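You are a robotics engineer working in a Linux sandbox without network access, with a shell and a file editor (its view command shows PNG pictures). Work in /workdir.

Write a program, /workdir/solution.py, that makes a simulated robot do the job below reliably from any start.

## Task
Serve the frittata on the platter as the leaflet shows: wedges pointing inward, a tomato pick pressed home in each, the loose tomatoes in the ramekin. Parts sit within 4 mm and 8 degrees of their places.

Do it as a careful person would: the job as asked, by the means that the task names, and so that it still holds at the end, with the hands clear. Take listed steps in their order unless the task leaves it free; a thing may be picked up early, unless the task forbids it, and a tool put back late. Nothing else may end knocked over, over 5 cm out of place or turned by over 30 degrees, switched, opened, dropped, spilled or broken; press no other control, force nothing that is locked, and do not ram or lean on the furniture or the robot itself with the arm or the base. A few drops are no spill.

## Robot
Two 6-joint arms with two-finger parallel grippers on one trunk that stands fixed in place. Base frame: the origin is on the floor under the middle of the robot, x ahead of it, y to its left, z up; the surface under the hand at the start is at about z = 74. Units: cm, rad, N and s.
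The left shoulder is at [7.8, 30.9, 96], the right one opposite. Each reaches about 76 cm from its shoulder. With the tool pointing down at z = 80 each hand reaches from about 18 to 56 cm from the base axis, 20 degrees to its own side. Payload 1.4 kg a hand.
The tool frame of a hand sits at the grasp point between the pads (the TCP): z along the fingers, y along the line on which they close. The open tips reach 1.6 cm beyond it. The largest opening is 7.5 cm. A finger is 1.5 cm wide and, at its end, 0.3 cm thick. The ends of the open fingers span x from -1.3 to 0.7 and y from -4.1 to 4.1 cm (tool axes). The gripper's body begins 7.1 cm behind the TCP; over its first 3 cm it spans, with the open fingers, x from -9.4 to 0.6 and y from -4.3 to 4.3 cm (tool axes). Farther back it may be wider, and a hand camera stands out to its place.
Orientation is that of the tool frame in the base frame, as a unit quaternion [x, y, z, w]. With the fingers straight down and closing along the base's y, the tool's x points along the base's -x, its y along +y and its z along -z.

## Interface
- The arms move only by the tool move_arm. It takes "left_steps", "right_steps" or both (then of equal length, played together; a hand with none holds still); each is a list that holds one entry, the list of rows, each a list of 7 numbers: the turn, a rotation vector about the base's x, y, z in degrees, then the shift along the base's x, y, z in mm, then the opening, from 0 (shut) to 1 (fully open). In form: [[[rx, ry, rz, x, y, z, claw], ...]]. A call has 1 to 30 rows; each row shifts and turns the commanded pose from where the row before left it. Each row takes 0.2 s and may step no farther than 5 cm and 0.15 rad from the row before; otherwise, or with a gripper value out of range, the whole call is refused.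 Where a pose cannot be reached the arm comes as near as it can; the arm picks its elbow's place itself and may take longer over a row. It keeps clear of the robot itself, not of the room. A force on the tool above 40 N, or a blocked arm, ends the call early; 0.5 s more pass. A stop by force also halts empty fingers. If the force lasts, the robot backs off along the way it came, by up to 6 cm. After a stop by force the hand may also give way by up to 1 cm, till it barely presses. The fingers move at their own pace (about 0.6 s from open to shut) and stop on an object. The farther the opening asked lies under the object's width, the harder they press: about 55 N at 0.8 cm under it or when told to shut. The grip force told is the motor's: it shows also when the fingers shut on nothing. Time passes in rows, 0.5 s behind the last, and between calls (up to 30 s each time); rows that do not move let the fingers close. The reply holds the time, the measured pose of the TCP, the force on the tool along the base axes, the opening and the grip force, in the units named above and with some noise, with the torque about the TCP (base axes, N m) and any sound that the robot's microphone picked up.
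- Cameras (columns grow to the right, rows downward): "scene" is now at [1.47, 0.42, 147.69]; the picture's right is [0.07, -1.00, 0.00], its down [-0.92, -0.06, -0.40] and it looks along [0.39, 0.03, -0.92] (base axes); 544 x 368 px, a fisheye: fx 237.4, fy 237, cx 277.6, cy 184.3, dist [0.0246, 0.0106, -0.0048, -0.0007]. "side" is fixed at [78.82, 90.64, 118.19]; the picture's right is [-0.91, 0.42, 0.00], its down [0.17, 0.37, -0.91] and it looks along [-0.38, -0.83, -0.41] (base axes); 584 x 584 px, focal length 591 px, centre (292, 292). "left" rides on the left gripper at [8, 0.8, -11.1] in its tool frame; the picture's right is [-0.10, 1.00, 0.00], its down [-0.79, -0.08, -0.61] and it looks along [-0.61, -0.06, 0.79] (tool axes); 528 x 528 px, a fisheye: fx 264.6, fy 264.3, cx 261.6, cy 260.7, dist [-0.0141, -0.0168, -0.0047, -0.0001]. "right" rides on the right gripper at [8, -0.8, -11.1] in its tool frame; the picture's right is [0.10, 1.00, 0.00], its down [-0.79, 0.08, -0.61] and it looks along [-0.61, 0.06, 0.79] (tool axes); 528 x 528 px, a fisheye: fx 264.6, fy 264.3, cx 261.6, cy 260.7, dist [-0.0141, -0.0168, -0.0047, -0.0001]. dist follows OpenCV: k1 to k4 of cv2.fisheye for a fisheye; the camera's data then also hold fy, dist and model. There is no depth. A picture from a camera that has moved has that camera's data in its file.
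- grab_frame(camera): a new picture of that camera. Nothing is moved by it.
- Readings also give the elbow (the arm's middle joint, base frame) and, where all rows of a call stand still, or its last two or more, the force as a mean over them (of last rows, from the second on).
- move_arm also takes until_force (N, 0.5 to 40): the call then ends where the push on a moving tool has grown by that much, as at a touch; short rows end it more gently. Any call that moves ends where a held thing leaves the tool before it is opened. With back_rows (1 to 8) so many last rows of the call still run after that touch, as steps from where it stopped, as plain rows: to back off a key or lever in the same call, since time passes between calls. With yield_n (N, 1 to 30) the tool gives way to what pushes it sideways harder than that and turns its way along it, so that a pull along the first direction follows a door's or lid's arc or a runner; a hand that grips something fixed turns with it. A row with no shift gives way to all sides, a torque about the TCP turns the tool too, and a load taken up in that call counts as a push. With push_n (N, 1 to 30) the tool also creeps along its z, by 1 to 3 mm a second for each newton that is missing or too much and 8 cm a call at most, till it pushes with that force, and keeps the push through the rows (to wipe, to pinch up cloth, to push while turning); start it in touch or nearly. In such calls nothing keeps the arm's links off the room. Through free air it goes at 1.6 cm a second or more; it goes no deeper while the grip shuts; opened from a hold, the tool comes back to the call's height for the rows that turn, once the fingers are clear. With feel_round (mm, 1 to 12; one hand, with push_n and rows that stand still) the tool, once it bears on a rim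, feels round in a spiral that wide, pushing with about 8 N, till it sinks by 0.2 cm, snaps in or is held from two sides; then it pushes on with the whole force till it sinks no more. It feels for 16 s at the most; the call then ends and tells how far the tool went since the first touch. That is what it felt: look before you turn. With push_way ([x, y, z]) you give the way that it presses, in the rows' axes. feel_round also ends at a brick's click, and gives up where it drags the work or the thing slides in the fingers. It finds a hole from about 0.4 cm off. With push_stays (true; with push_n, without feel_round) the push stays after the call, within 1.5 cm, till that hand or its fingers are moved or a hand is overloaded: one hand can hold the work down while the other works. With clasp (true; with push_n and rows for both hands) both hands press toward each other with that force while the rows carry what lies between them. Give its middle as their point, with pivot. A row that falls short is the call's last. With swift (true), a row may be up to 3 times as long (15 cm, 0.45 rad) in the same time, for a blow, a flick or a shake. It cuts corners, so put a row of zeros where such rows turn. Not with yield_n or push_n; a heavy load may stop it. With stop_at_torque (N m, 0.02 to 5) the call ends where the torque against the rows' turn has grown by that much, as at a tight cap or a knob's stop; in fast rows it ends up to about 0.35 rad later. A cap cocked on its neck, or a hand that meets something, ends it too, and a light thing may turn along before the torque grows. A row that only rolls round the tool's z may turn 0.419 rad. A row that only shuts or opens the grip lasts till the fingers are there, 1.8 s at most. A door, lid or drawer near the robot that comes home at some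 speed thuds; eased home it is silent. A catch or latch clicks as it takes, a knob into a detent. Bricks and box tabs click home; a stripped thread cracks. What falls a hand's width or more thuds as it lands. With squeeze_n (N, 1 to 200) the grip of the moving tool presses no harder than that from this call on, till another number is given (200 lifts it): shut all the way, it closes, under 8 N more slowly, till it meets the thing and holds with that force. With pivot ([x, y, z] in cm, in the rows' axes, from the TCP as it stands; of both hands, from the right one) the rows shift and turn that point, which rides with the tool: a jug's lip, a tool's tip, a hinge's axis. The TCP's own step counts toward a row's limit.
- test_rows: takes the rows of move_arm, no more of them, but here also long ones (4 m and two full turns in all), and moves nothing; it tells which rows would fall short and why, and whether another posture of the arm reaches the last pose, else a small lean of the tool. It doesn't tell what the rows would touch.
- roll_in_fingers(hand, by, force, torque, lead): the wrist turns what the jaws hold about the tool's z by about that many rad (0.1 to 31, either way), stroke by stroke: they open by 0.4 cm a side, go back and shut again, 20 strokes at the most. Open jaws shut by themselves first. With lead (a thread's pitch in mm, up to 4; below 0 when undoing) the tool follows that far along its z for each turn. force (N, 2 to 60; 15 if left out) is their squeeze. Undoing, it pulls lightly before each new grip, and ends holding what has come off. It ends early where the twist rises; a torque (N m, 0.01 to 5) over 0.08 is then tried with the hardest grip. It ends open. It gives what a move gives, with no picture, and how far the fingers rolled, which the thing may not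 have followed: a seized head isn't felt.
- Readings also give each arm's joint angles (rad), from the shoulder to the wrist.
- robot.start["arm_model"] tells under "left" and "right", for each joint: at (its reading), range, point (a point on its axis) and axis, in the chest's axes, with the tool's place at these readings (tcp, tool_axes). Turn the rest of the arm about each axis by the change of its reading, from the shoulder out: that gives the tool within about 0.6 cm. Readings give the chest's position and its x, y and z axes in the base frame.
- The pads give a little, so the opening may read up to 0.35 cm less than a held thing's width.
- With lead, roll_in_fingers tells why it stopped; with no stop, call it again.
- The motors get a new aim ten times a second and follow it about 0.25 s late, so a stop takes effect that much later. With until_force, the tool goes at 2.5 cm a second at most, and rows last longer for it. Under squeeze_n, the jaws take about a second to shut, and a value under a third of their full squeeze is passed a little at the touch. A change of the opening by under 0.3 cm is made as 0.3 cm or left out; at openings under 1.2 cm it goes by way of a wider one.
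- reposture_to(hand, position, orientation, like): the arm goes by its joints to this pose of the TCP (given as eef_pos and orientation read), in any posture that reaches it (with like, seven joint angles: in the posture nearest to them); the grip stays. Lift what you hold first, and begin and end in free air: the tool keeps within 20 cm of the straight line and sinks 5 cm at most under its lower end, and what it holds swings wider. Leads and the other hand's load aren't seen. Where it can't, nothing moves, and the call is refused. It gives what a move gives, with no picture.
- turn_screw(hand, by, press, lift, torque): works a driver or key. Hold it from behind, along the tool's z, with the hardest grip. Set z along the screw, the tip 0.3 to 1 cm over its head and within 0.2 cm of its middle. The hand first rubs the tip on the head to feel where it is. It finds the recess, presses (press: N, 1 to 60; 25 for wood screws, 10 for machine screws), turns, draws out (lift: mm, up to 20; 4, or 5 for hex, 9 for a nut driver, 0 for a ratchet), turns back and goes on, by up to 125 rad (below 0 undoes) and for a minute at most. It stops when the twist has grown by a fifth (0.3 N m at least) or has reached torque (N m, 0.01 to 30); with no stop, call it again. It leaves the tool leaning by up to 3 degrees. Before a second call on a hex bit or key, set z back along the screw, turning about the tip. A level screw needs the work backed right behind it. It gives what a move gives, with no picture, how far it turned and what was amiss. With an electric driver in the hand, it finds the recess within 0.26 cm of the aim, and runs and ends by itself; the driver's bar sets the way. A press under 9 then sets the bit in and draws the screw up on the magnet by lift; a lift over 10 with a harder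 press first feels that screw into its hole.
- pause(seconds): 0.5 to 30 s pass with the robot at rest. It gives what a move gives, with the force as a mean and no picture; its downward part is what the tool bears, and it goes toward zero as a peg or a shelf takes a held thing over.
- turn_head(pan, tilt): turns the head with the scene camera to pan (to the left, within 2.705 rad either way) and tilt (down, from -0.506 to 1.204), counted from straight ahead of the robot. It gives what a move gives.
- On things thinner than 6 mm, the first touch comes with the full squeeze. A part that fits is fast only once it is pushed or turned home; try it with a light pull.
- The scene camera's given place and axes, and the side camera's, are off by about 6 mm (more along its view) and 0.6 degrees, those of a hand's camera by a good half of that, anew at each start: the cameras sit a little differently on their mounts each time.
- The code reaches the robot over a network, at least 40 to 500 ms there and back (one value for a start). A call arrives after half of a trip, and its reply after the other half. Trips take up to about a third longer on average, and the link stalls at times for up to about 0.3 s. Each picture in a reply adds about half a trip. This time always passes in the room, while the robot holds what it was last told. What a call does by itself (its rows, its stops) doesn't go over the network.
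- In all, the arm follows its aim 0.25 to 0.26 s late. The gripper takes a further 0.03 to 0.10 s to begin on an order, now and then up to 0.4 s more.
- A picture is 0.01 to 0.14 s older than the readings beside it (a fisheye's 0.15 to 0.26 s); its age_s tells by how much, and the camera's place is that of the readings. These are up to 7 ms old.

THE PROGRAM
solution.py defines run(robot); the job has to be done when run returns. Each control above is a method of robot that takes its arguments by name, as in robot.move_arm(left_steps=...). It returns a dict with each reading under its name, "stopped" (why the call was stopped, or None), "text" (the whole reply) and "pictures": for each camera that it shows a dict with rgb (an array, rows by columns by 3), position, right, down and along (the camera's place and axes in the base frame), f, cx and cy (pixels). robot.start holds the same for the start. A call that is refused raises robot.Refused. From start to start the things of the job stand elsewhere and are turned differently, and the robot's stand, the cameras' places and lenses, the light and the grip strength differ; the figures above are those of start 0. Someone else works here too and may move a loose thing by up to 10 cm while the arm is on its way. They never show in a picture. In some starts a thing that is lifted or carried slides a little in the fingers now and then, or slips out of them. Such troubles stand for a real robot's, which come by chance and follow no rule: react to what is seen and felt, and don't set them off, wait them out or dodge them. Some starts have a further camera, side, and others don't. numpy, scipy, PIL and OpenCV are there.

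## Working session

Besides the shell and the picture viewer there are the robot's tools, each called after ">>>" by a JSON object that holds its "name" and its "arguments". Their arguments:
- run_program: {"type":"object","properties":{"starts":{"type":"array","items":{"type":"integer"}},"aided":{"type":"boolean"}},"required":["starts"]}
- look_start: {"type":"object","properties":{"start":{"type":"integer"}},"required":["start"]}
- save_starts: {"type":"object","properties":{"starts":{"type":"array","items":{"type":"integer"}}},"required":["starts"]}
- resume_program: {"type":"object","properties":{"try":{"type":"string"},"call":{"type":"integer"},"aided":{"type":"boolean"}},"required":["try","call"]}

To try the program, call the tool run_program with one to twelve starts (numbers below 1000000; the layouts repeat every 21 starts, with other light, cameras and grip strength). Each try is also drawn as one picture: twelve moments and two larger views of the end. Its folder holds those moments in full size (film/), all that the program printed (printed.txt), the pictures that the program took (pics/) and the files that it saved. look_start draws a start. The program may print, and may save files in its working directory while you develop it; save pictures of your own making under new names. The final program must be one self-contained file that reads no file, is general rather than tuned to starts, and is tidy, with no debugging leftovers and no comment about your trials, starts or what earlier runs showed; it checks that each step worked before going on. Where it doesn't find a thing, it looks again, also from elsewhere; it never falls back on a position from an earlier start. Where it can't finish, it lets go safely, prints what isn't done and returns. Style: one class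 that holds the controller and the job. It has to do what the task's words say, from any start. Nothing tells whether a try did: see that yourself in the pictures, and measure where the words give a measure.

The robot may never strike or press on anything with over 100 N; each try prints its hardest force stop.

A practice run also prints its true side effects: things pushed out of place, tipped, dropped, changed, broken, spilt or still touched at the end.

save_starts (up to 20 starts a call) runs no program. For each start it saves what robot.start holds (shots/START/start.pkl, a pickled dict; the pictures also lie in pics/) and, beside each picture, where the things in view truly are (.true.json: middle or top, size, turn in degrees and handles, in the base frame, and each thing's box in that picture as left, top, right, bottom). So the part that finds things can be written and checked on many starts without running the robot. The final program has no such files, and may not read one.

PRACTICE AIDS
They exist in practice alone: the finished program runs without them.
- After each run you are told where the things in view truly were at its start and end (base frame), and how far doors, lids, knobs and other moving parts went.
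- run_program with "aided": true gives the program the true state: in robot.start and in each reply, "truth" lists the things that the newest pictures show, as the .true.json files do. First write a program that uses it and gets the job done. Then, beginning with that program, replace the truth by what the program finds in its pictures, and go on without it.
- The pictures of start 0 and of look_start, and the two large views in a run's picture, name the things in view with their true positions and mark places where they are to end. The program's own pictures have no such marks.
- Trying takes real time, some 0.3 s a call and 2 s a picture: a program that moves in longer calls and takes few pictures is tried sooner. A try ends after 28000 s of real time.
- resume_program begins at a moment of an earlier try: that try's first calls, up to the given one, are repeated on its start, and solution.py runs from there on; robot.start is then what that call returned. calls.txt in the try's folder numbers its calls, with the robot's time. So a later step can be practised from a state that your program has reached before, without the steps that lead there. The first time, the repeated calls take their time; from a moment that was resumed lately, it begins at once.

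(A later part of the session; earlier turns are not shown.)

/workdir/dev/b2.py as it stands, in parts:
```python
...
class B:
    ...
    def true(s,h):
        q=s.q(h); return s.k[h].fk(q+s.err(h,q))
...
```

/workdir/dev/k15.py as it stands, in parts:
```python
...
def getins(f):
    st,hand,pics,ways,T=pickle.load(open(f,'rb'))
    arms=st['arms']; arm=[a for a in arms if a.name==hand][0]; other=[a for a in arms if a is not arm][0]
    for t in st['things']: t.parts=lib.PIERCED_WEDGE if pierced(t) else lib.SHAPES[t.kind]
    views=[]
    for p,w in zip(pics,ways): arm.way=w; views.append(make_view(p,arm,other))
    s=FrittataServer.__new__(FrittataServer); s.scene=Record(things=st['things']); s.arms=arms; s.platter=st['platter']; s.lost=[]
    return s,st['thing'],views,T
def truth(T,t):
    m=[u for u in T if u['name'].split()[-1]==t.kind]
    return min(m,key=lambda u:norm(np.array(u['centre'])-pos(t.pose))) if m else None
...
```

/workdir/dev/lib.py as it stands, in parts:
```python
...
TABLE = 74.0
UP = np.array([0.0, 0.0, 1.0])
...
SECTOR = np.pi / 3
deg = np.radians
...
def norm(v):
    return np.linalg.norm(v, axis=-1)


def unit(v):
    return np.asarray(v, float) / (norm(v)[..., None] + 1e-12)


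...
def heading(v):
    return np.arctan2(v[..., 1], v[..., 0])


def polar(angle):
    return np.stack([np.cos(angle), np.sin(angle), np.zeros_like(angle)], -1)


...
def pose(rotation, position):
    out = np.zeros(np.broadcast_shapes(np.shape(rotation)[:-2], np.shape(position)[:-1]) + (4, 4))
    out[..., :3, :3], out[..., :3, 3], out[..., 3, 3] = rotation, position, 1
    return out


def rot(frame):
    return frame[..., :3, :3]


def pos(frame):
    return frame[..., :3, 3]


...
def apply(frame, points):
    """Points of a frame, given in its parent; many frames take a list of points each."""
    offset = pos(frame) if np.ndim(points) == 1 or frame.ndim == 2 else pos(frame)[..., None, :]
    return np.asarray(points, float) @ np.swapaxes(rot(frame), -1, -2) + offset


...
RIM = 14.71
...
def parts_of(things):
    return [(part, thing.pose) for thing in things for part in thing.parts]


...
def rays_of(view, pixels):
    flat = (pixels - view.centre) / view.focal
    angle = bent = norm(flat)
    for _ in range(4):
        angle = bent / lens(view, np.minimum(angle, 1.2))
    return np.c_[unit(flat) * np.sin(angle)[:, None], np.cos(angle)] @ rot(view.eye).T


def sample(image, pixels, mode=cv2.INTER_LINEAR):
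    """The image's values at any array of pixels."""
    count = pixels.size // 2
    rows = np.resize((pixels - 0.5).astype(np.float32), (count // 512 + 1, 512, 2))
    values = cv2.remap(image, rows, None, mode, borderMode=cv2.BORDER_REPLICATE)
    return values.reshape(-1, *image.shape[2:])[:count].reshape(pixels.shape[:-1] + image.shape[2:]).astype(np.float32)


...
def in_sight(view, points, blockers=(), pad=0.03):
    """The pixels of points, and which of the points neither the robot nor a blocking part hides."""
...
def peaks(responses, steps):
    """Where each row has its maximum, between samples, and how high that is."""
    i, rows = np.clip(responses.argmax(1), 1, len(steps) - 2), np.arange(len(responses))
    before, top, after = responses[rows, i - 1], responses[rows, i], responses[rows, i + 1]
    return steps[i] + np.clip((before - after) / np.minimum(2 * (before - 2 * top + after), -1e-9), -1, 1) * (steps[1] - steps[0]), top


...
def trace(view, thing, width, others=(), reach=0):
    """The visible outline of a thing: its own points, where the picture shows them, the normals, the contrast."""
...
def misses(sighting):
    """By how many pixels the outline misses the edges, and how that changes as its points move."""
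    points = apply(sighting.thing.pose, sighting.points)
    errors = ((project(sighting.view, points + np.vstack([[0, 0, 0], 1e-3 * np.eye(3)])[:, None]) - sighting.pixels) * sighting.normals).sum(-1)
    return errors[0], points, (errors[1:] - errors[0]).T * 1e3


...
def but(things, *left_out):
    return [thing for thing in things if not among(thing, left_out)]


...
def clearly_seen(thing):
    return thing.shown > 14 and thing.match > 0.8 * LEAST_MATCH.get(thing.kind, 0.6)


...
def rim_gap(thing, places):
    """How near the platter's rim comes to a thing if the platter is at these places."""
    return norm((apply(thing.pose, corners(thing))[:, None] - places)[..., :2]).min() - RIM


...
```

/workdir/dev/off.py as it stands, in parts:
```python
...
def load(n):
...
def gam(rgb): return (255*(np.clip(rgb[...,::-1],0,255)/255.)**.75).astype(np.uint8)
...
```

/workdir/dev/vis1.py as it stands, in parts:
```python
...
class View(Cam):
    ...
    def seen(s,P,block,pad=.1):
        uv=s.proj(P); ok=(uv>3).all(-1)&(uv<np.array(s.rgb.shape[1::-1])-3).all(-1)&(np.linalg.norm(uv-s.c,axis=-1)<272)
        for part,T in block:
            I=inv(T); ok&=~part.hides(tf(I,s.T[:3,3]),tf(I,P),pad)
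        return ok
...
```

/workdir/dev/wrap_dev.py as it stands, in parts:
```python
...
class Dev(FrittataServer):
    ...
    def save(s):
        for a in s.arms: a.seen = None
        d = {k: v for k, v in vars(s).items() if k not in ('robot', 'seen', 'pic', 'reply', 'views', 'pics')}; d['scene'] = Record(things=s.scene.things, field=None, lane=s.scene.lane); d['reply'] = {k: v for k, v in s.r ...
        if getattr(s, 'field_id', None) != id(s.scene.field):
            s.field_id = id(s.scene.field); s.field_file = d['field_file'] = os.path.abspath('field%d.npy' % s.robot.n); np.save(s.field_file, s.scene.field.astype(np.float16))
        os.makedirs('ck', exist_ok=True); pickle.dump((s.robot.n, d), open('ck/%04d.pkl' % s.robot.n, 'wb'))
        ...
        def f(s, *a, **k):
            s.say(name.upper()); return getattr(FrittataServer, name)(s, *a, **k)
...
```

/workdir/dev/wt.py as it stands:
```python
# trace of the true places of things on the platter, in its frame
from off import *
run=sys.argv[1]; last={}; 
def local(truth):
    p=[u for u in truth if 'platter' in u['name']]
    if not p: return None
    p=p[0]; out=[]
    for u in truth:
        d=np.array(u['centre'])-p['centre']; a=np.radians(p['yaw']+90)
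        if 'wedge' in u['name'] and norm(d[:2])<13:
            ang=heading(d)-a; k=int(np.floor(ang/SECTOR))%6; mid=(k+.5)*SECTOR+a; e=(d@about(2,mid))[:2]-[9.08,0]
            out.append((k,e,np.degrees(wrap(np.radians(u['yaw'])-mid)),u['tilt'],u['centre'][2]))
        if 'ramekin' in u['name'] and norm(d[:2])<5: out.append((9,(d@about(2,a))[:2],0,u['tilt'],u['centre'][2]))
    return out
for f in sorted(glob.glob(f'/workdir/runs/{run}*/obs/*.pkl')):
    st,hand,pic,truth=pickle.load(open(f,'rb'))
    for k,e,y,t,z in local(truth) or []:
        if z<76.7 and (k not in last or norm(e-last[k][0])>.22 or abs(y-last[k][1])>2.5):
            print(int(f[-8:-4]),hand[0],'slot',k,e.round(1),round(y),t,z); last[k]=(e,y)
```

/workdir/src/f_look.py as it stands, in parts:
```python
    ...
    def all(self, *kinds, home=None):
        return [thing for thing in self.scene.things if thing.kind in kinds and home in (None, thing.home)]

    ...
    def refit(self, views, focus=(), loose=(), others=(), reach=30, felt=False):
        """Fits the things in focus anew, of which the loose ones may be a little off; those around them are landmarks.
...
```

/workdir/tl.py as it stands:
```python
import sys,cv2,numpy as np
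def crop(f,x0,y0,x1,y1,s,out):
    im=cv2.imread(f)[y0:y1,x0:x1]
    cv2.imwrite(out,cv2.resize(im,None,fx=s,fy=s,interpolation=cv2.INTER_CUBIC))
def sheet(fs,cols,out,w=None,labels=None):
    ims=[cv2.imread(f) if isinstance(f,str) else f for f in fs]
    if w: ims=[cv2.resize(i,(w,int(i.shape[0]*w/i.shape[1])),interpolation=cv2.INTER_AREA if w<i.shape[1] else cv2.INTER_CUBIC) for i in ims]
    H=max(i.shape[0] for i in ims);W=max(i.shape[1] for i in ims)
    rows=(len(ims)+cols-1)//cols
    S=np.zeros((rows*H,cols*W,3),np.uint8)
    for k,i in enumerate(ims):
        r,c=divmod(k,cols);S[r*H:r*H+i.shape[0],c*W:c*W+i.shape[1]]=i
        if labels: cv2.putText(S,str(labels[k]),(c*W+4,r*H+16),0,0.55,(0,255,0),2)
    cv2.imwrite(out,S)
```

```bash
cd /workdir/dev; cat > k16.py <<'E'
from k15 import *
def res(f):
    s,thing,views,T=getins(f)
    if rim_gap(thing,pos(s.platter.pose))>=0 or len(views)<2: return []
    served=[s.platter,*s.all('ramekin','wedge',home=True)]
    if len(served)<6: return []
    try: s.refit(views,[thing,*served],[thing])
    except RuntimeError: return []
    P=truth(T,s.platter)
    if not P: return []
    d=np.mean([(pos(t.pose)-np.array(truth(T,t)['centre']))[:2] for t in served[1:] if clearly_seen(t)],0)
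    s.platter.pose=pose(rot(s.platter.pose),[*(P['centre'][:2]+d),s.platter.pose[2,3]])
    out=[]
    for v in views:
        g=trace(v,s.platter,1.5,parts_of(but(s.scene.things,s.platter)))
        if not g: continue
        e,pts,sl=misses(g); rad=unit((pts-pos(s.platter.pose))*[1,1,0]); away=pos(v.eye)-pts
        ang=np.degrees(np.arctan2((away*rad).sum(1),away[:,2])); cm=-e/(sl*rad).sum(1)
        out+=[np.c_[ang,cm,g.strength,np.degrees(heading(rad)),g.points[:,2],-e,norm(away)]]
    return out
if __name__=='__main__':
    from multiprocessing import Pool
    F=sorted(f for r in ('049','050') for f in glob.glob('../runs/%s*/ins/*.pkl'%r) if 'start14' not in f and 'start4/' not in f)[::2]
    with Pool(2) as p: R=np.vstack([x for r in p.map(res,F,4) for x in r])
    np.save('r16.npy',R)
    R=R[(R[:,2]>.08)&(abs(R[:,1])<.6)]
    for a in range(-70,70,10):
        S=R[(R[:,0]>=a)&(R[:,0]<a+10)]
        if len(S)>20: print(a,len(S),'cm',np.percentile(S[:,1],[25,50,75]),'px %.2f'%np.median(S[:,5]),'z %.2f'%S[:,4].mean(),'d %.0f'%S[:,6].mean())
    for a in range(-180,180,30):
        S=R[(R[:,3]>=a)&(R[:,3]<a+30)]
        if len(S)>20: print('hd',a,len(S),'cm',np.percentile(S[:,1],[25,50,75]),'ang %.0f'%S[:,0].mean())
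E
export OMP_NUM_THREADS=1 OPENBLAS_NUM_THREADS=1; time python k16.py
```

```text
-70 624 cm [-0.16 -0.06  0.06] px -0.24 z 1.63 d 32
-60 1681 cm [-0.12 -0.04  0.05] px -0.24 z 1.63 d 27
-50 1505 cm [-0.09 -0.01  0.06] px -0.11 z 1.63 d 24
-40 2169 cm [-0.06  0.01  0.06] px 0.10 z 1.63 d 22
-30 2117 cm [-0.07 -0.02  0.04] px -0.22 z 1.63 d 20
-20 1534 cm [-0.07 -0.03  0.02] px -0.34 z 1.63 d 19
-10 636 cm [-0.04  0.    0.03] px 0.06 z 1.63 d 18
0 977 cm [-0.04 -0.    0.03] px -0.08 z 1.63 d 17
10 406 cm [-0.05 -0.02  0.  ] px -0.36 z 1.63 d 16
hd -180 1222 cm [-0.01  0.02  0.08] ang -25
hd -150 927 cm [-0.04 -0.01  0.03] ang -24
hd -120 807 cm [-0.06 -0.03  0.01] ang -27
hd -90 711 cm [-0.11 -0.07 -0.04] ang -34
hd -60 636 cm [-0.16 -0.12 -0.08] ang -39
hd -30 630 cm [-0.18 -0.13 -0.08] ang -45
hd 0 649 cm [-0.15 -0.11 -0.06] ang -46
hd 30 900 cm [-0.1  -0.04  0.01] ang -41
hd 60 1068 cm [-0.05  0.01  0.06] ang -32
hd 90 1269 cm [-0.04  0.02  0.07] ang -25
hd 120 1327 cm [-0.03  0.02  0.06] ang -21
hd 150 1517 cm [-0.01  0.03  0.07] ang -22
real	0m53.130s
user	1m43.357s
sys	0m1.027s
```

```bash
cd /workdir/dev; python - <<'E'
import re
s=open('k16.py').read()
s=s.replace("-e,norm(away)]]","-e,norm(away),g.pixels-v.centre,g.normals,0*e+(v.arm.name=='left'),0*e+int(f.split('start')[1].split('/')[0]),norm(sl),sample(v.colour,g.pixels+4*g.normals)[:,2]-sample(v.colour,g.pixels-4*g.normals)[:,2]]]")
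s=s[:s.index("    R=R[(R")]
s=s.replace("[::2]","")
open('k16.py','w').write(s)
E
export OMP_NUM_THREADS=1 OPENBLAS_NUM_THREADS=1; time python k16.py; cat > k16r.py <<'E'
from off import *
R=np.load('r16.npy'); R=R[(R[:,2]>.08)&(abs(R[:,1])<.35)]
ang,cm,st,hd,z,px,d,u,v,nu,nv,left,start,sl,con=R.T
F=dict(c=1+0*cm,cos=np.cos(deg(hd)),sin=np.sin(deg(hd)),tan=np.tan(deg(ang)),pxoff=1/np.maximum(abs(px/cm+1e-9),2),radn=(u*nu+v*nv)/250/sl*10,rad3=(u*nu+v*nv)*(u*u+v*v)/250**3/sl*10,nv=nv/sl*10,nu=nu/sl*10,con=con,d=d/20-1)
F['pxoff']=10/sl
def fit(keys,m=slice(None)):
    A=np.array([F[k][m] for k in keys]).T; w=np.ones(len(A))
    for _ in range(5): x=np.linalg.lstsq(A*w[:,None],cm[m]*w,rcond=None)[0]; r=cm[m]-A@x; w=1/np.sqrt(1+(r/.08)**2)
    return ' '.join('%s %.3f'%kv for kv in zip(keys,x))+'  mad %.4f'%np.median(abs(r))
print(fit(['c'])); print(fit(['c','cos','sin'])); print(fit(['c','tan','pxoff'])); print(fit(['c','tan','pxoff','radn','rad3','nv','nu','con','d'])); print(fit(list(F)))
for l in 0,1: print('left',l,fit(['c','cos','sin','tan','pxoff'],left==l))
for s in np.unique(start): print(int(s),fit(['c','cos','sin'],start==s))
E
python k16r.py
```

```text
c -0.017  mad 0.0549
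c -0.027 cos -0.061 sin 0.028  mad 0.0408
c 0.111 tan -0.036 pxoff -0.182  mad 0.0521
c -0.025 tan 0.018 pxoff 0.033 radn 0.049 rad3 -0.031 nv 0.077 nu 0.002 con 0.034 d -0.156  mad 0.0478
c -0.015 cos -0.070 sin 0.025 tan -0.008 pxoff -0.025 radn -0.062 rad3 0.034 nv 0.007 nu -0.011 con -0.023 d 0.060  mad 0.0396
left 0 c -0.033 cos -0.062 sin 0.049 tan -0.006 pxoff 0.016  mad 0.0340
left 1 c 0.023 cos -0.074 sin 0.014 tan -0.058 pxoff -0.118  mad 0.0454
0 c -0.011 cos -0.065 sin -0.016  mad 0.0390
1 c -0.042 cos -0.049 sin 0.044  mad 0.0528
2 c -0.021 cos -0.066 sin 0.010  mad 0.0230
3 c -0.040 cos -0.079 sin 0.066  mad 0.0225
5 c -0.022 cos -0.034 sin 0.037  mad 0.0273
6 c -0.037 cos -0.087 sin -0.005  mad 0.0405
7 c -0.031 cos -0.117 sin 0.000  mad 0.0545
10 c -0.022 cos -0.055 sin 0.066  mad 0.0265
11 c -0.032 cos -0.066 sin 0.035  mad 0.0255
12 c -0.032 cos -0.038 sin 0.059  mad 0.0259
13 c -0.010 cos -0.034 sin 0.041  mad 0.0334
15 c -0.039 cos -0.025 sin 0.012  mad 0.0397
17 c -0.032 cos -0.093 sin -0.032  mad 0.0379
19 c -0.016 cos -0.028 sin 0.027  mad 0.0295
real	1m40.815s
user	3m14.820s
sys	0m2.099s
```

```bash
cd /workdir; ls start0 start0/pics shots | head -50; python - <<'E'
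import json,glob
for f in sorted(glob.glob('/workdir/shots/*/pics/*scene*.true.json'))[:8]:
    d=json.load(open(f)); 
    for t in d['things']:
        if 'platter' in t['name']: print(f[15:22],t)
print({k:v for k,v in d.items() if k!='things'})
E
```

```text
shots:
0
1
10
11
12
13
14
15
16
17
18
19
2
3
4
5
6
7
8
9

start0:
pics

start0/pics:
000_left.json
000_left.png
000_right.json
000_right.png
000_scene.json
000_scene.png
000_side.json
000_side.png
0/pics/ {'name': 'serving platter', 'centre': [56.5, 1.0, 74.8], 'size': [29.4, 29.4, 1.6], 'yaw': -90.0, 'tilt': 0, 'foot_top_z': [74.0, 75.6], 'box': [248, 98, 326, 160]}
1/pics/ {'name': 'serving platter', 'centre': [56.5, -4.0, 74.8], 'size': [29.4, 29.4, 1.6], 'yaw': -90.0, 'tilt': 0, 'foot_top_z': [74.0, 75.6], 'box': [169, 171, 244, 237]}
10/pics {'name': 'serving platter', 'centre': [56.5, 1.0, 74.8], 'size': [29.4, 29.4, 1.6], 'yaw': -90.0, 'tilt': 0, 'foot_top_z': [74.0, 75.6], 'box': [234, 87, 314, 148]}
11/pics {'name': 'serving platter', 'centre': [56.5, 6.0, 74.8], 'size': [29.4, 29.4, 1.6], 'yaw': -90.0, 'tilt': 0, 'foot_top_z': [74.0, 75.6], 'box': [245, 219, 321, 263]}
12/pics {'name': 'serving platter', 'centre': [56.5, -4.0, 74.8], 'size': [29.4, 29.4, 1.6], 'yaw': -90.0, 'tilt': 0, 'foot_top_z': [74.0, 75.6], 'box': [293, 108, 371, 159]}
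13/pics {'name': 'serving platter', 'centre': [56.5, 1.0, 74.8], 'size': [29.4, 29.4, 1.6], 'yaw': -90.0, 'tilt': 0, 'foot_top_z': [74.0, 75.6], 'box': [205, 92, 268, 158]}
14/pics {'name': 'serving platter', 'centre': [56.5, -4.0, 74.8], 'size': [29.4, 29.4, 1.6], 'yaw': -90.0, 'tilt': 0, 'foot_top_z': [74.0, 75.6], 'box': [222, 87, 301, 150]}
15/pics {'name': 'serving platter', 'centre': [56.5, 1.0, 74.8], 'size': [29.4, 29.4, 1.6], 'yaw': -90.0, 'tilt': 0, 'foot_top_z': [74.0, 75.6], 'box': [233, 117, 310, 178]}
{'time_s': 0.0}
```

```bash
cd /workdir/dev; cat > k17.py <<'E'
from k15 import *
rows=[]
for run in sys.argv[1:]:
    f=sorted(glob.glob('../runs/%s/ins/*.pkl'%run))[-1]
    s,thing,views,T=getins(f)
    served=[s.platter,*s.all('ramekin','wedge',home=True)]
    s.refit(views,[thing,*served],[thing]); P=truth(T,s.platter)
    d=np.mean([(pos(t.pose)-np.array(truth(T,t)['centre']))[:2] for t in served[1:] if clearly_seen(t)],0)
    c=np.r_[P['centre'][:2]+d,TABLE+1.63]
    for v in views:
        a,r=np.meshgrid(deg(np.arange(-180,180,.25)),np.arange(15.4,13.6,-.0125)); pts=c+r[...,None]*polar(a); px,seen=in_sight(v,pts)
        im=gam(sample(v.rgb,px,cv2.INTER_CUBIC)*1.3*seen[...,None]).copy(); y=int((15.4-RIM)/.0125); im[y,::12]=(255,255,0); im[y,1::12]=(255,255,0)
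        g=trace(v,s.platter,1.2,parts_of(but(s.scene.things,s.platter))); ray=rays_of(v,g.pixels); hit=pos(v.eye)+ray*((c[2]-v.eye[2,3])/ray[:,2])[:,None]-c
        for h in hit: cv2.circle(im,(int((np.degrees(heading(h))+180)*4),int((15.4-norm(h))/.0125)),2,(0,0,255),-1)
        rows+=[im,np.zeros((4,1440,3),np.uint8)]
cv2.imwrite('../v/a.png',np.vstack(rows))
E
python k17.py 050_start3 050_start11
```

```text
(no output)
```

View /workdir/v/a.png

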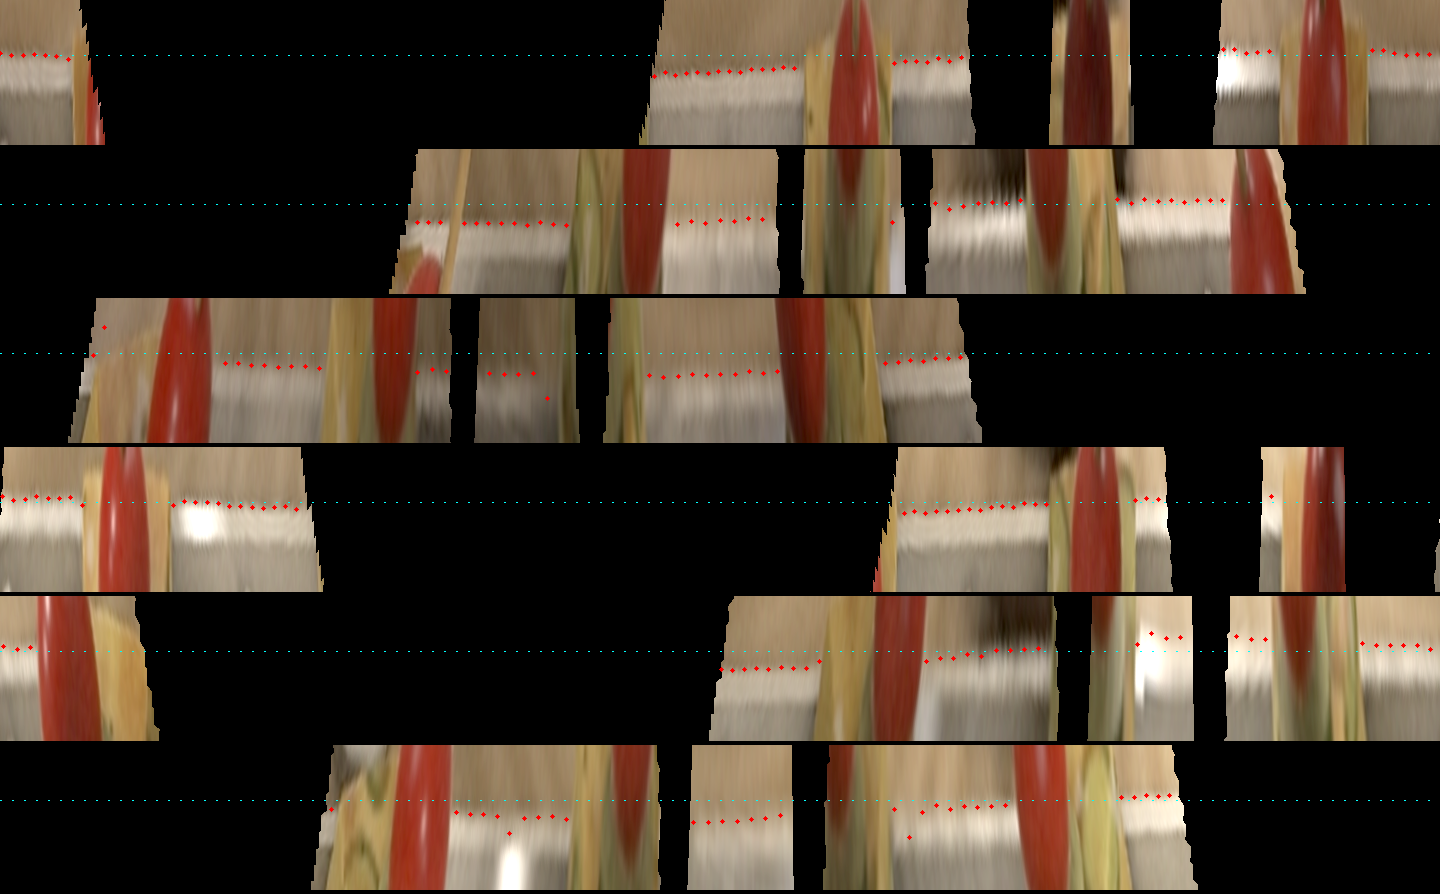

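View /workdir/start0/pics/000_side.png

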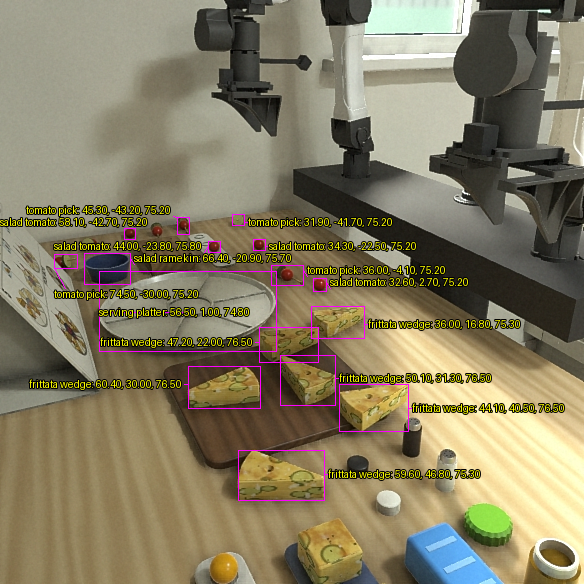

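```bash
cd /workdir; cat start0/pics/000_side.json | head -30; python - <<'E'
import json,glob
d=json.load(open(glob.glob('/workdir/shots/0/pics/*scene*.true.json')[0]))
for t in d['things'][:8]: print(t)
E
grep -l "9.08\|9\.0[0-9]" dev/*.py | head -20
```

```text
{"position": [78.82, 90.64, 118.19], "right": [-0.9074, 0.4202, 0.0], "down": [0.1702, 0.3675, -0.9143], "along": [-0.3842, -0.8297, -0.405], "f": 591.4, "cx": 292.0, "cy": 292.0, "age_s": 0.051}{'name': 'serving platter', 'centre': [56.5, 1.0, 74.8], 'size': [29.4, 29.4, 1.6], 'yaw': -90.0, 'tilt': 0, 'foot_top_z': [74.0, 75.6], 'box': [248, 98, 326, 160]}
{'name': 'salad ramekin', 'centre': [66.4, -20.9, 75.7], 'size': [8.6, 8.6, 3.4], 'yaw': -93.0, 'tilt': 0, 'foot_top_z': [74.0, 77.4], 'box': [332, 100, 354, 120]}
{'name': 'salad tomato', 'centre': [32.6, 2.7, 75.2], 'size': [2.4, 2.4, 2.4], 'yaw': 36.0, 'tilt': 0, 'foot_top_z': [74.0, 76.4]}
{'name': 'salad tomato', 'centre': [58.1, -42.7, 75.2], 'size': [2.4, 2.4, 2.4], 'yaw': -22.0, 'tilt': 0, 'foot_top_z': [74.0, 76.4]}
{'name': 'salad tomato', 'centre': [44.0, -23.8, 75.8], 'size': [2.4, 2.4, 2.4], 'yaw': 71.0, 'tilt': 31, 'foot_top_z': [73.9, 77.8]}
{'name': 'salad tomato', 'centre': [34.3, -22.5, 75.2], 'size': [2.4, 2.4, 2.4], 'yaw': -154.0, 'tilt': 0, 'foot_top_z': [74.0, 76.4]}
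{'name': 'frittata wedge', 'centre': [59.6, 46.8, 75.3], 'size': [8.8, 5.1, 2.6], 'yaw': -39.0, 'tilt': 0, 'foot_top_z': [74.0, 76.6], 'box': [167, 107, 188, 126]}
{'name': 'frittata wedge', 'centre': [36.0, 16.8, 75.3], 'size': [8.8, 5.1, 2.6], 'yaw': 3.0, 'tilt': 0, 'foot_top_z': [74.0, 76.6], 'box': [230, 159, 246, 186]}
dev/fin.py
dev/lib.py
dev/lib_old.py
dev/s5.py
dev/wrap_dev.py
dev/wt.py
```

```bash
cd /workdir; grep -n "9\.0[0-9]" dev/s5.py dev/wt.py | cut -c1-200; ls -lt dev/*.py | awk '{print $6,$7,$8,$9}' | tail -75 | tr '\n' ';'; echo; ls v | head -80 | tr '\n' ' '; grep -il "leaf" dev/*.py *.py
```

```text
dev/s5.py:7:            k=int(np.floor((heading(d)-a)/SECTOR))%6; mid=(k+.5)*SECTOR+a; out.append((k,round(np.degrees(mid))%360,((d@about(2,mid))[:2]-[9.08,0]).round(1).tolist(),round(np.degrees(wrap(
dev/wt.py:11:            ang=heading(d)-a; k=int(np.floor(ang/SECTOR))%6; mid=(k+.5)*SECTOR+a; e=(d@about(2,mid))[:2]-[9.08,0]
Dec 28 05:11 dev/g5.py;Dec 28 05:08 dev/sy2.py;Dec 28 05:08 dev/mp.py;Dec 28 04:50 dev/c5.py;Dec 28 04:50 dev/lib_old.py;Dec 28 04:47 dev/t2.py;Dec 28 04:47 dev/h1.py;Dec 28 03:59 dev/s10.py;Dec 28 03:57 dev/r1.py;Dec 28 03:28 dev/c7.py;Dec 28 03:27 dev/c6.py;Dec 28 03:07 dev/c4.py;Dec 28 03:06 dev/c3.py;Dec 28 03:05 dev/c1.py;Dec 28 03:05 dev/c2.py;Dec 28 03:03 dev/r3.py;Dec 28 02:45 dev/s9.py;Dec 28 02:40 dev/s8.py;Dec 28 02:20 dev/s7.py;Dec 28 02:15 dev/r2.py;Dec 28 01:50 dev/s6.py;Dec 28 01:32 dev/s5.py;Dec 28 01:24 dev/s4.py;Dec 28 01:23 dev/wt.py;Dec 28 01:21 dev/o6.py;Dec 28 01:17 dev/s3.py;Dec 28 01:17 dev/o5.py;Dec 28 00:43 dev/o4.py;Dec 28 00:38 dev/s2.py;Dec 28 00:28 dev/fo2.py;Dec 28 00:20 dev/o3.py;Dec 28 00:19 dev/m2.py;Dec 28 00:16 dev/m1.py;Dec 28 00:15 dev/o2.py;Dec 28 00:14 dev/a1.py;Dec 28 00:11 dev/s1.py;Dec 28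 00:01 dev/o1.py;Dec 27 23:41 dev/g3.py;Dec 27 23:40 dev/g2.py;Dec 27 23:39 dev/g1.py;Dec 27 23:34 dev/p9.py;Dec 27 23:22 dev/p12.py;Dec 27 23:17 dev/p4.py;Dec 27 23:08 dev/p11.py;Dec 27 23:07 dev/p10.py;Dec 27 22:28 dev/off.py;Dec 27 22:27 dev/p8.py;Dec 27 22:27 dev/p7.py;Dec 27 22:26 dev/fls.py;Dec 27 22:26 dev/p5.py;Dec 27 22:26 dev/p6.py;Dec 27 22:19 dev/p3.py;Dec 27 22:18 dev/p2.py;Dec 27 22:17 dev/p1.py;Dec 27 22:13 dev/wrap_survey.py;Dec 27 22:09 dev/sv.py;Dec 27 22:02 dev/t9.py;Dec 27 21:57 dev/b2.py;Dec 27 21:50 dev/f3.py;Dec 27 21:45 dev/t8.py;Dec 27 21:45 dev/vis1.py;Dec 27 21:43 dev/t7.py;Dec 27 21:42 dev/f2.py;Dec 27 21:41 dev/f1.py;Dec 27 21:29 dev/t6.py;Dec 27 21:27 dev/t5.py;Dec 27 21:27 dev/t4.py;Dec 27 21:27 dev/t3.py;Dec 27 21:21 dev/t1.py;Dec 27 21:21 dev/vis0.py;Dec 27 21:20 dev/truecam.py;Dec 27 21:12 dev/b1.py;Dec 27 21:12 dev/kin.py;Dec 27 21:09 dev/base0.py;Dec 27 21:08 dev/geo.py;
a.png b.png c.png top0.png top1.png top10.png top11.png top12.png top13.png top14.png top15.png top16.png top17.png top18.png top19.png top2.png top3.png top4.png top5.png top6.png top7.png top8.png top9.png dev/lib.py
dev/lib_old.py
dev/t4.py
dev/t5.py
solution.py
```

```bash
cd /workdir; cat dev/t4.py dev/t5.py | cut -c1-260; ls runs/050_start11/pics | head -8; ls runs/050_start11/pics | wc -l
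```

```text
from t3 import *
import sys; sys.path.insert(0,'..'); from tl import sheet
M=pickle.load(open('M0.pkl','rb')); D=pickle.load(open('../runs/006_start0/log.pkl','rb'))['pics']
def cam(i):
    d=D[i]; c=Cam(d['pic']); k,x,X=M[d['cam']]; c.T=toolpose(k,x,d['q'],np.sign(d['qc']-d['q']))@X; return c
def grid(c,O,ex,ey,xr,yr,res,lines=1):
    U,V=np.meshgrid(np.arange(*xr,res),np.arange(*yr,res)); im=cv2.remap(c.rgb[...,::-1].copy(),*[(a-.5).astype(np.float32) for a in np.moveaxis(c.proj(O+U[...,None]*ex+V[...,None]*ey),-1,0)],cv2.INTER_CUBIC)
    im=np.clip(255*(im/255.)**.6,0,255).astype(np.uint8)
    if lines:
        o=im.copy()
        for u in np.arange(np.ceil(xr[0]),xr[1],lines): p=int(round((u-xr[0])/res)); o[:,p]=(255,255,0); cv2.putText(im,'%g'%u,(p+2,12),0,.4,(255,0,0),1)
        for v in np.arange(np.ceil(yr[0]),yr[1],lines): p=int(round((v-yr[0])/res)); o[p]=(255,255,0); cv2.putText(im,'%g'%v,(2,p-2),0,.4,(255,0,0),1)
        im=cv2.addWeighted(im,.7,o,.3,0)
    return im
if __name__=='__main__':
    ims=[]
    for i,(c0,r0) in ((1,((205,83),58)),(2,((265,86),60))):
        c=cam(i); F=feats(c.rgb); a=np.linspace(0,2*np.pi,90,endpoint=False); n=np.c_[np.cos(a),np.sin(a)]; uv=np.array(c0)+n*r0
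        s=np.arange(-8,12,.25); pr=samp(F['v'],uv[:,None]+s[None,:,None]*n[:,None]); resp=np.zeros_like(pr); resp[:,2:-2]=(pr[:,4:]-pr[:,:-4])*(np.roll(pr,-12,1)[:,2:-2]>np.median(pr[:,-1])-.15)
        rays=c.ray(uv+peak(resp,s)[0][:,None]*n); p=c.T[:3,3]
        def fr(x):
            R=rv([0,x[0],0])@rv([0,0,x[1]]); return R[:,0],R[:,1],R[:,2]
        def res(x):
            nn,_,_=fr(x); O=p+unit(np.r_[1,x[2:4]])*15; P=p+rays*(((O-p)@nn)/(rays@nn))[:,None]; return np.linalg.norm(P-O,axis=1)/x[4]-1
        m=rays.mean(0); r=least_squares(res,[.55,0,m[1]/m[0],m[2]/m[0],3],loss='cauchy',f_scale=.005); x=r.x; print(x,np.median(np.abs(r.fun)))
        nn,ey,ez=fr(x); O=p+unit(np.r_[1,x[2:4]])*15
        ims.append(grid(c,O,-ey*x[4]/14.7,-ez*x[4]/14.7,(-16,16),(-16,16),.04,1)); np.save('leaf%d.npy'%i,grid(c,O,-ey*x[4]/14.7,-ez*x[4]/14.7,(-16,16),(-16,16),.04,0))
    sheet(ims,2,'../v/a.png')
    ims=[]
    yaw=np.radians(122); 
    for i in (7,8):
        c=cam(i); ax=np.array([np.sin(yaw),-np.cos(yaw),0])*np.sin(np.radians(105))+[0,0,np.cos(np.radians(105))]; O=np.array([36,-4.1,75.2]); e=unit(np.cross(ax,O-c.T[:3,3]))
        ims.append(grid(c,O,ax,e,(-5,5),(-2.2,2.2),.0125,1))
    sheet(ims,2,'../v/b.png')
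from t4 import *
im=np.load('leaf2.npy')[...,::-1].astype(np.float32); L=np.log(im+4); y=(L[...,0]+L[...,1])/2-L[...,2]; r=L[...,0]-L[...,1]
red=(r>.4).astype(np.uint8); n,lab,st,ce=cv2.connectedComponentsWithStats(cv2.morphologyEx(red,cv2.MORPH_CLOSE,np.ones((15,15))))
C=np.array([ce[i] for i in range(1,n) if st[i,4]>500 and np.linalg.norm(ce[i]-400)>150])*.04-16; c0=C.mean(0); print(c0,np.linalg.norm(C-c0,axis=1),np.degrees(np.arctan2(*(C-c0).T[::-1])))
for c in C:
    d=unit(c-c0); s=np.arange(3,16,.02); e=d[::-1]*[1,-1]
    p=samp(y,(c0+s[:,None]*d+16)/.04+.5); v=samp(L.mean(-1),(c0+s[:,None]*d+16)/.04+.5); yy=s[(p>.45)]
    W=[]
    for rr in (7,8,12.3):
        t=np.arange(-4,4,.02); p2=samp(y,(c0+rr*d+t[:,None]*e+16)/.04+.5); W.append(np.ptp(t[p2>.45]))
    g=np.gradient(cv2.GaussianBlur(v[None],(0,0),3)[0]); print('yellow',yy.min().round(2),yy.max().round(2),'outer',s[(s>14.3)][g[s>14.3].argmax()].round(2),'ram',s[s<4.6][g[s<4.6].argmax()].round(2),np.round(W,2))
ims=[]
for i in (7,8):
    c=cam(i); yaw=np.radians(122); ax=np.array([np.cos(yaw),np.sin(yaw),0])*np.sin(np.radians(105))+[0,0,np.cos(np.radians(105))]; O=np.array([36,-4.1,75.2]); e=unit(np.cross(ax,O-c.T[:3,3]))
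    ims.append(grid(c,O,ax,e,(-5,5),(-2.2,2.2),.0125,1))
c=cam(3); O=np.array([66.4,-20.9,74]); e=unit(np.cross([0,0,1],O-c.T[:3,3])); ims.append(grid(c,O,e,np.array([0,0,-1.]),(-5,5),(-5,2),.0125,1))
c=cam(5); ims.append(grid(c,np.array([56.5,1,74.5]),np.array([0,-1.,0]),np.array([-1.,0,0]),(-5,15),(-6,8),.025,1))
sheet(ims,2,'../v/a.png')
# carve
k,x,X=M['left']; kr,xr,Xr=M['right']
g=np.stack(np.meshgrid(np.arange(-12,13,.1),np.arange(-8,8,.1),np.arange(-17,3,.1),indexing='ij'),-1).astype(np.float32); out=[]
for rng_ in ([i for i in list(range(14,28))+list(range(37,51))],list(range(28,37))):
    cnt=np.zeros(g.shape[:3],np.uint8)
    for i in rng_:
        if D[i]['cam']!='right': continue
        c=cam(i); R=D[i]['read']; P=T4(Rot.from_quat(R['left_orientation']).as_matrix(),R['left_eef_pos']); q=k.ik(P[:3,:3],P[:3,3])[0]
        T=toolpose(k,x,q,np.zeros(6)); F=feats(c.rgb); bright=((F['rgb'].mean(-1)>48)&((F['y']>.38)|(F['rgb'].mean(-1)>110))).astype(np.uint8)
        uv=np.int32(c.pc(tf(inv(c.T)@T,g))).clip(0,527); cnt+=bright[uv[...,1],uv[...,0]]
    occ=cnt<(2 if len(rng_)>10 else 1)
    for a,nm in ((1,'xz'),(0,'yz')):
        im=cv2.cvtColor((255-np.clip(occ.sum(a)*6+occ.any(a)*60,0,255)).astype(np.uint8).T,cv2.COLOR_GRAY2BGR); im=cv2.resize(im,None,fx=3,fy=3,interpolation=0); u0=-12 if a==1 else -8
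        for u in range(u0,13): im[:,min((u-u0)*30,im.shape[1]-1)]=(255,160,0); cv2.putText(im,str(u),((u-u0)*30+1,10),0,.35,(0,0,255))
        for v in range(-17,3): im[(v+17)*30]=(255,160,0); cv2.putText(im,str(v),(1,(v+17)*30-1),0,.35,(0,0,255))
        out.append(im)
    np.save('occ%d.npy'%len(rng_),occ)
sheet(out,2,'../v/b.png')
000_left.json
000_left.png
000_right.json
000_right.png
000_scene.json
000_scene.png
000_side.json
000_side.png
434
```

```bash
cd /workdir/dev; python - <<'E'
import numpy as np,cv2
a=np.load('leaf1.npy'); b=np.load('leaf2.npy'); cv2.imwrite('../v/a.png',np.hstack([a,b]))
E
timeout 100 python t5.py 2>&1 | head -9; python - <<'E'
import numpy as np,cv2
a=np.load('leaf1.npy'); b=np.load('leaf2.npy'); cv2.imwrite('../v/c.png',np.hstack([a,b]))
E
```

```text
0465 [0.14 0.12 0.9 ] b105 [np.int64(38), np.int64(19)] | [0.06 0.13 1.03] b104 [np.int64(37), np.int64(17)] err [ 0.2   0.55 -0.12] 1.0
0472 [0.15 0.13 0.95] b50 [np.int64(41), np.int64(34)] | [0.11 0.1  0.98] b50 [np.int64(42), np.int64(35)] err [ 0.2   0.47 -0.03] 1.0
0481 [0.14 0.14 0.96] b47 [np.int64(36), np.int64(32)] | [0.12 0.12 0.95] b46 [np.int64(40), np.int64(35)] err [0.14 0.4  0.06] -1.0
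0529 [0.27 0.11 0.86] b81 [np.int64(34), np.int64(20)] | [0.19 0.12 0.98] b81 [np.int64(35), np.int64(21)] err [ 0.16  0.46 -0.03] 2.0
0536 [0.28 0.13 0.86] b41 [np.int64(42), np.int64(32)] | [0.23 0.12 0.93] b42 [np.int64(42), np.int64(34)] err [0.12 0.46 0.05] -1.0
0578 [0.5  0.13 0.75] b98 [np.int64(36), np.int64(24)] | [0.44 0.12 0.81] b98 [np.int64(36), np.int64(26)] err [ 0.3   0.53 -0.14] 2.0
0585 [0.53 0.12 0.71] b46 [np.int64(40), np.int64(32)] | [0.5  0.11 0.72] b49 [np.int64(40), np.int64(32)] err [0.16 0.42 0.05] -1.0
0594 [0.52 0.13 0.7 ] b45 [np.int64(43), np.int64(32)] | [0.5  0.11 0.71] b44 [np.int64(41), np.int64(36)] err [0.22 0.47 0.08] -3.0
0662 [0.91 0.11 0.52] b123 [np.int64(34), np.int64(19)] | [0.89 0.1  0.53] b123 [np.int64(35), np.int64(19)] err [0.16 0.46 0.05] -3.0
```

View /workdir/v/c.png

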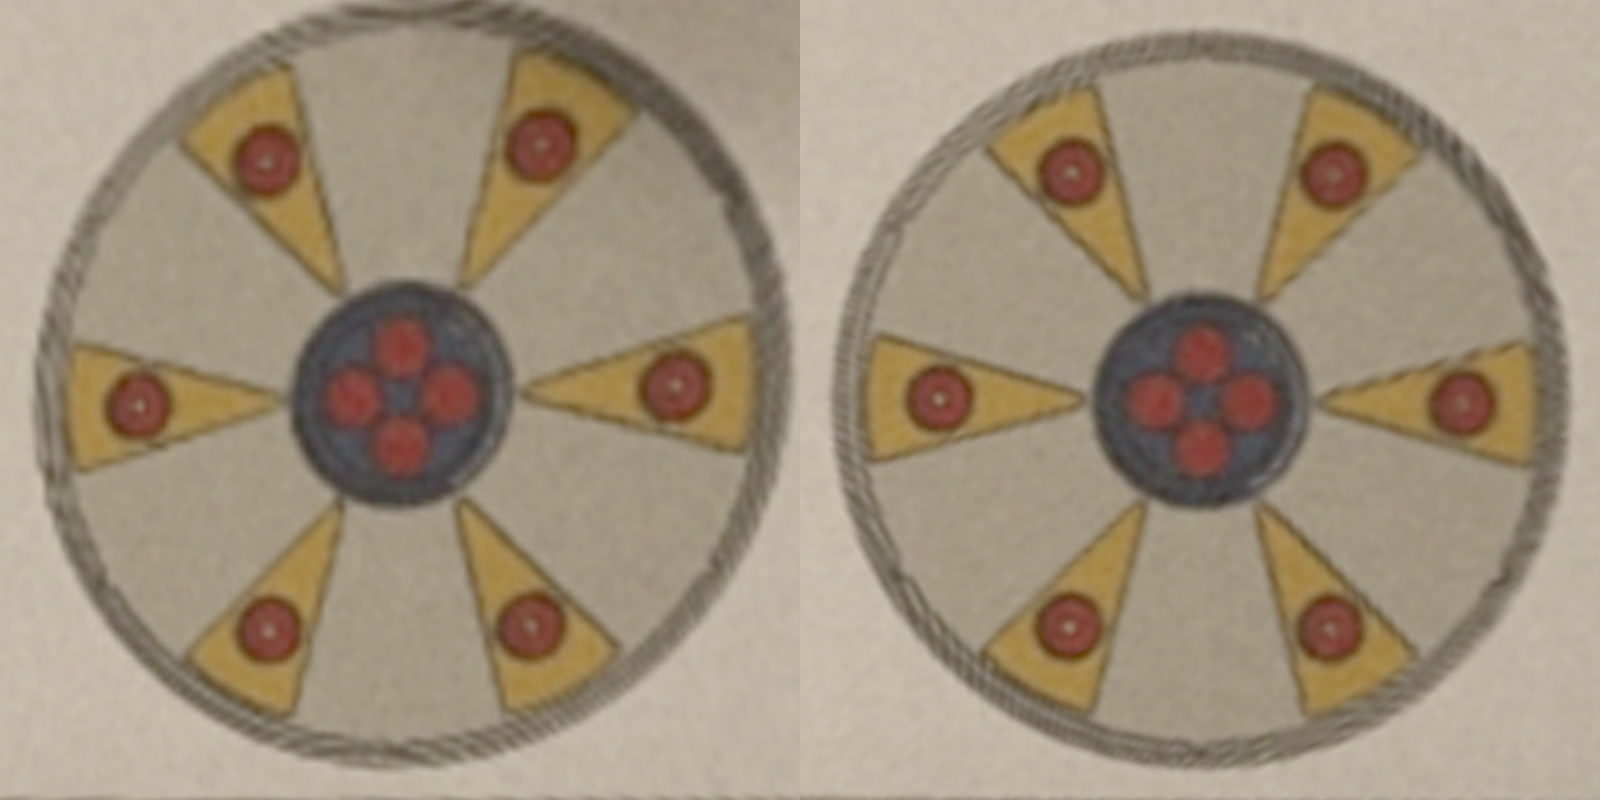

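```bash
cd /workdir/dev; cat > k18.py <<'E'
from k15 import *
def res(f):
    s,thing,views,T=getins(f)
    if rim_gap(thing,pos(s.platter.pose))>=0 or len(views)<2: return []
    served=[s.platter,*s.all('ramekin','wedge',home=True)]
    if len(served)<5: return []
    try: s.refit(views,[thing,*served],[thing])
    except RuntimeError: return []
    P=truth(T,s.platter)
    if not P: return []
    d=np.mean([(pos(t.pose)-np.array(truth(T,t)['centre']))[:2] for t in served[1:] if clearly_seen(t)],0)
    off=pos(s.platter.pose)[:2]-P['centre'][:2]-d
    out=[]; steps=np.arange(-.6,.601,.02)
    for v in views:
        for k in range(6):
            for r0 in (6,9.5):
                a=k*SECTOR; r=np.arange(r0,r0+3.5,.25); e=polar(np.array(a+np.pi/2))
                pts=apply(s.platter.pose,r[:,None,None]*polar(np.array(a))+steps[:,None]*e+1.2*UP)
                px,seen=in_sight(v,pts,parts_of(but(s.scene.things,s.platter)),.15); ok=seen.all(1)
                if ok.sum()<8: continue
                p=sample(v.colour,px[ok])[...,2].mean(0); c=np.full(len(steps),-1.); c[13:-13]=2*p[13:-13]-p[:-26]-p[26:]
                (o,),(h,)=peaks(ndimage.gaussian_filter1d(np.where(c>-1,c,0),2)[None],steps); ew=rot(s.platter.pose)@e; aw=pos(v.eye)-pts[ok].mean((0,1))
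                out.append([o,h,*ew[:2],r[ok].mean(),aw@ew/aw[2],*off,v.arm.name=='left',int(f.split('start')[1].split('/')[0])])
    return out
if __name__=='__main__':
    from multiprocessing import Pool
    F=sorted(f for r in ('049','050') for f in glob.glob('../runs/%s*/ins/*.pkl'%r) if 'start14' not in f and 'start4/' not in f)
    with Pool(2) as p: R=np.array([x for r in p.map(res,F,4) for x in r])
    np.save('r18.npy',R)
E
cat > k18r.py <<'E'
from off import *
R=np.load('r18.npy'); print(len(R),np.percentile(R[:,1],[10,50,90])); R=R[(R[:,1]>.12)&(abs(R[:,0])<.3)]
def fit(R):
    A=np.c_[R[:,2:4],R[:,4]/10,R[:,5]]; y=R[:,0]; w=np.ones(len(y))
    for _ in range(5): x=np.linalg.lstsq(A*w[:,None],y*w,rcond=None)[0]; r=y-A@x; w=1/np.sqrt(1+(r/.06)**2)
    return 'n%d ribs-rim %.3f %.3f yaw %.3f tan %.3f mad %.3f | rim-true %.3f %.3f'%(len(y),*x,np.median(abs(r)),*R[:,6:8].mean(0))
print(fit(R))
for l in 0,1: print(l,fit(R[R[:,8]==l]))
for s in np.unique(R[:,9]): print(int(s),fit(R[R[:,9]==s]))
E
export OMP_NUM_THREADS=1 OPENBLAS_NUM_THREADS=1; time python k18.py; python k18r.py
```

```text
3178 [0.3  0.43 0.58]
n3176 ribs-rim -0.007 -0.010 yaw -0.002 tan 0.087 mad 0.051 | rim-true -0.062 0.029
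0 n1546 ribs-rim -0.005 -0.031 yaw -0.010 tan 0.063 mad 0.051 | rim-true -0.066 0.051
1 n1630 ribs-rim -0.016 0.004 yaw 0.006 tan 0.085 mad 0.048 | rim-true -0.058 0.009
0 n181 ribs-rim 0.007 0.003 yaw -0.002 tan 0.101 mad 0.051 | rim-true -0.062 -0.001
1 n217 ribs-rim -0.043 -0.047 yaw -0.005 tan 0.061 mad 0.046 | rim-true -0.042 0.049
2 n183 ribs-rim -0.019 -0.033 yaw -0.003 tan 0.055 mad 0.049 | rim-true -0.060 0.011
3 n283 ribs-rim -0.018 0.032 yaw -0.016 tan 0.065 mad 0.045 | rim-true -0.075 0.071
5 n289 ribs-rim -0.004 0.032 yaw 0.010 tan 0.087 mad 0.039 | rim-true -0.021 0.049
6 n262 ribs-rim -0.011 -0.029 yaw -0.009 tan 0.092 mad 0.036 | rim-true -0.089 -0.022
7 n484 ribs-rim -0.007 -0.014 yaw 0.013 tan 0.069 mad 0.055 | rim-true -0.117 0.015
10 n147 ribs-rim -0.017 -0.070 yaw -0.006 tan 0.103 mad 0.042 | rim-true -0.044 0.062
11 n182 ribs-rim -0.020 -0.004 yaw 0.007 tan 0.084 mad 0.043 | rim-true -0.075 0.042
12 n235 ribs-rim -0.010 0.015 yaw -0.007 tan 0.113 mad 0.046 | rim-true -0.034 0.071
13 n150 ribs-rim -0.017 -0.058 yaw -0.009 tan 0.071 mad 0.048 | rim-true -0.032 0.048
15 n185 ribs-rim 0.006 0.035 yaw -0.000 tan 0.105 mad 0.045 | rim-true -0.020 0.016
17 n211 ribs-rim 0.049 0.003 yaw 0.005 tan 0.095 mad 0.058 | rim-true -0.087 -0.025
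19 n167 ribs-rim -0.027 -0.074 yaw -0.016 tan 0.072 mad 0.044 | rim-true -0.019 0.044
real	1m53.224s
user	3m39.623s
sys	0m1.691s
```

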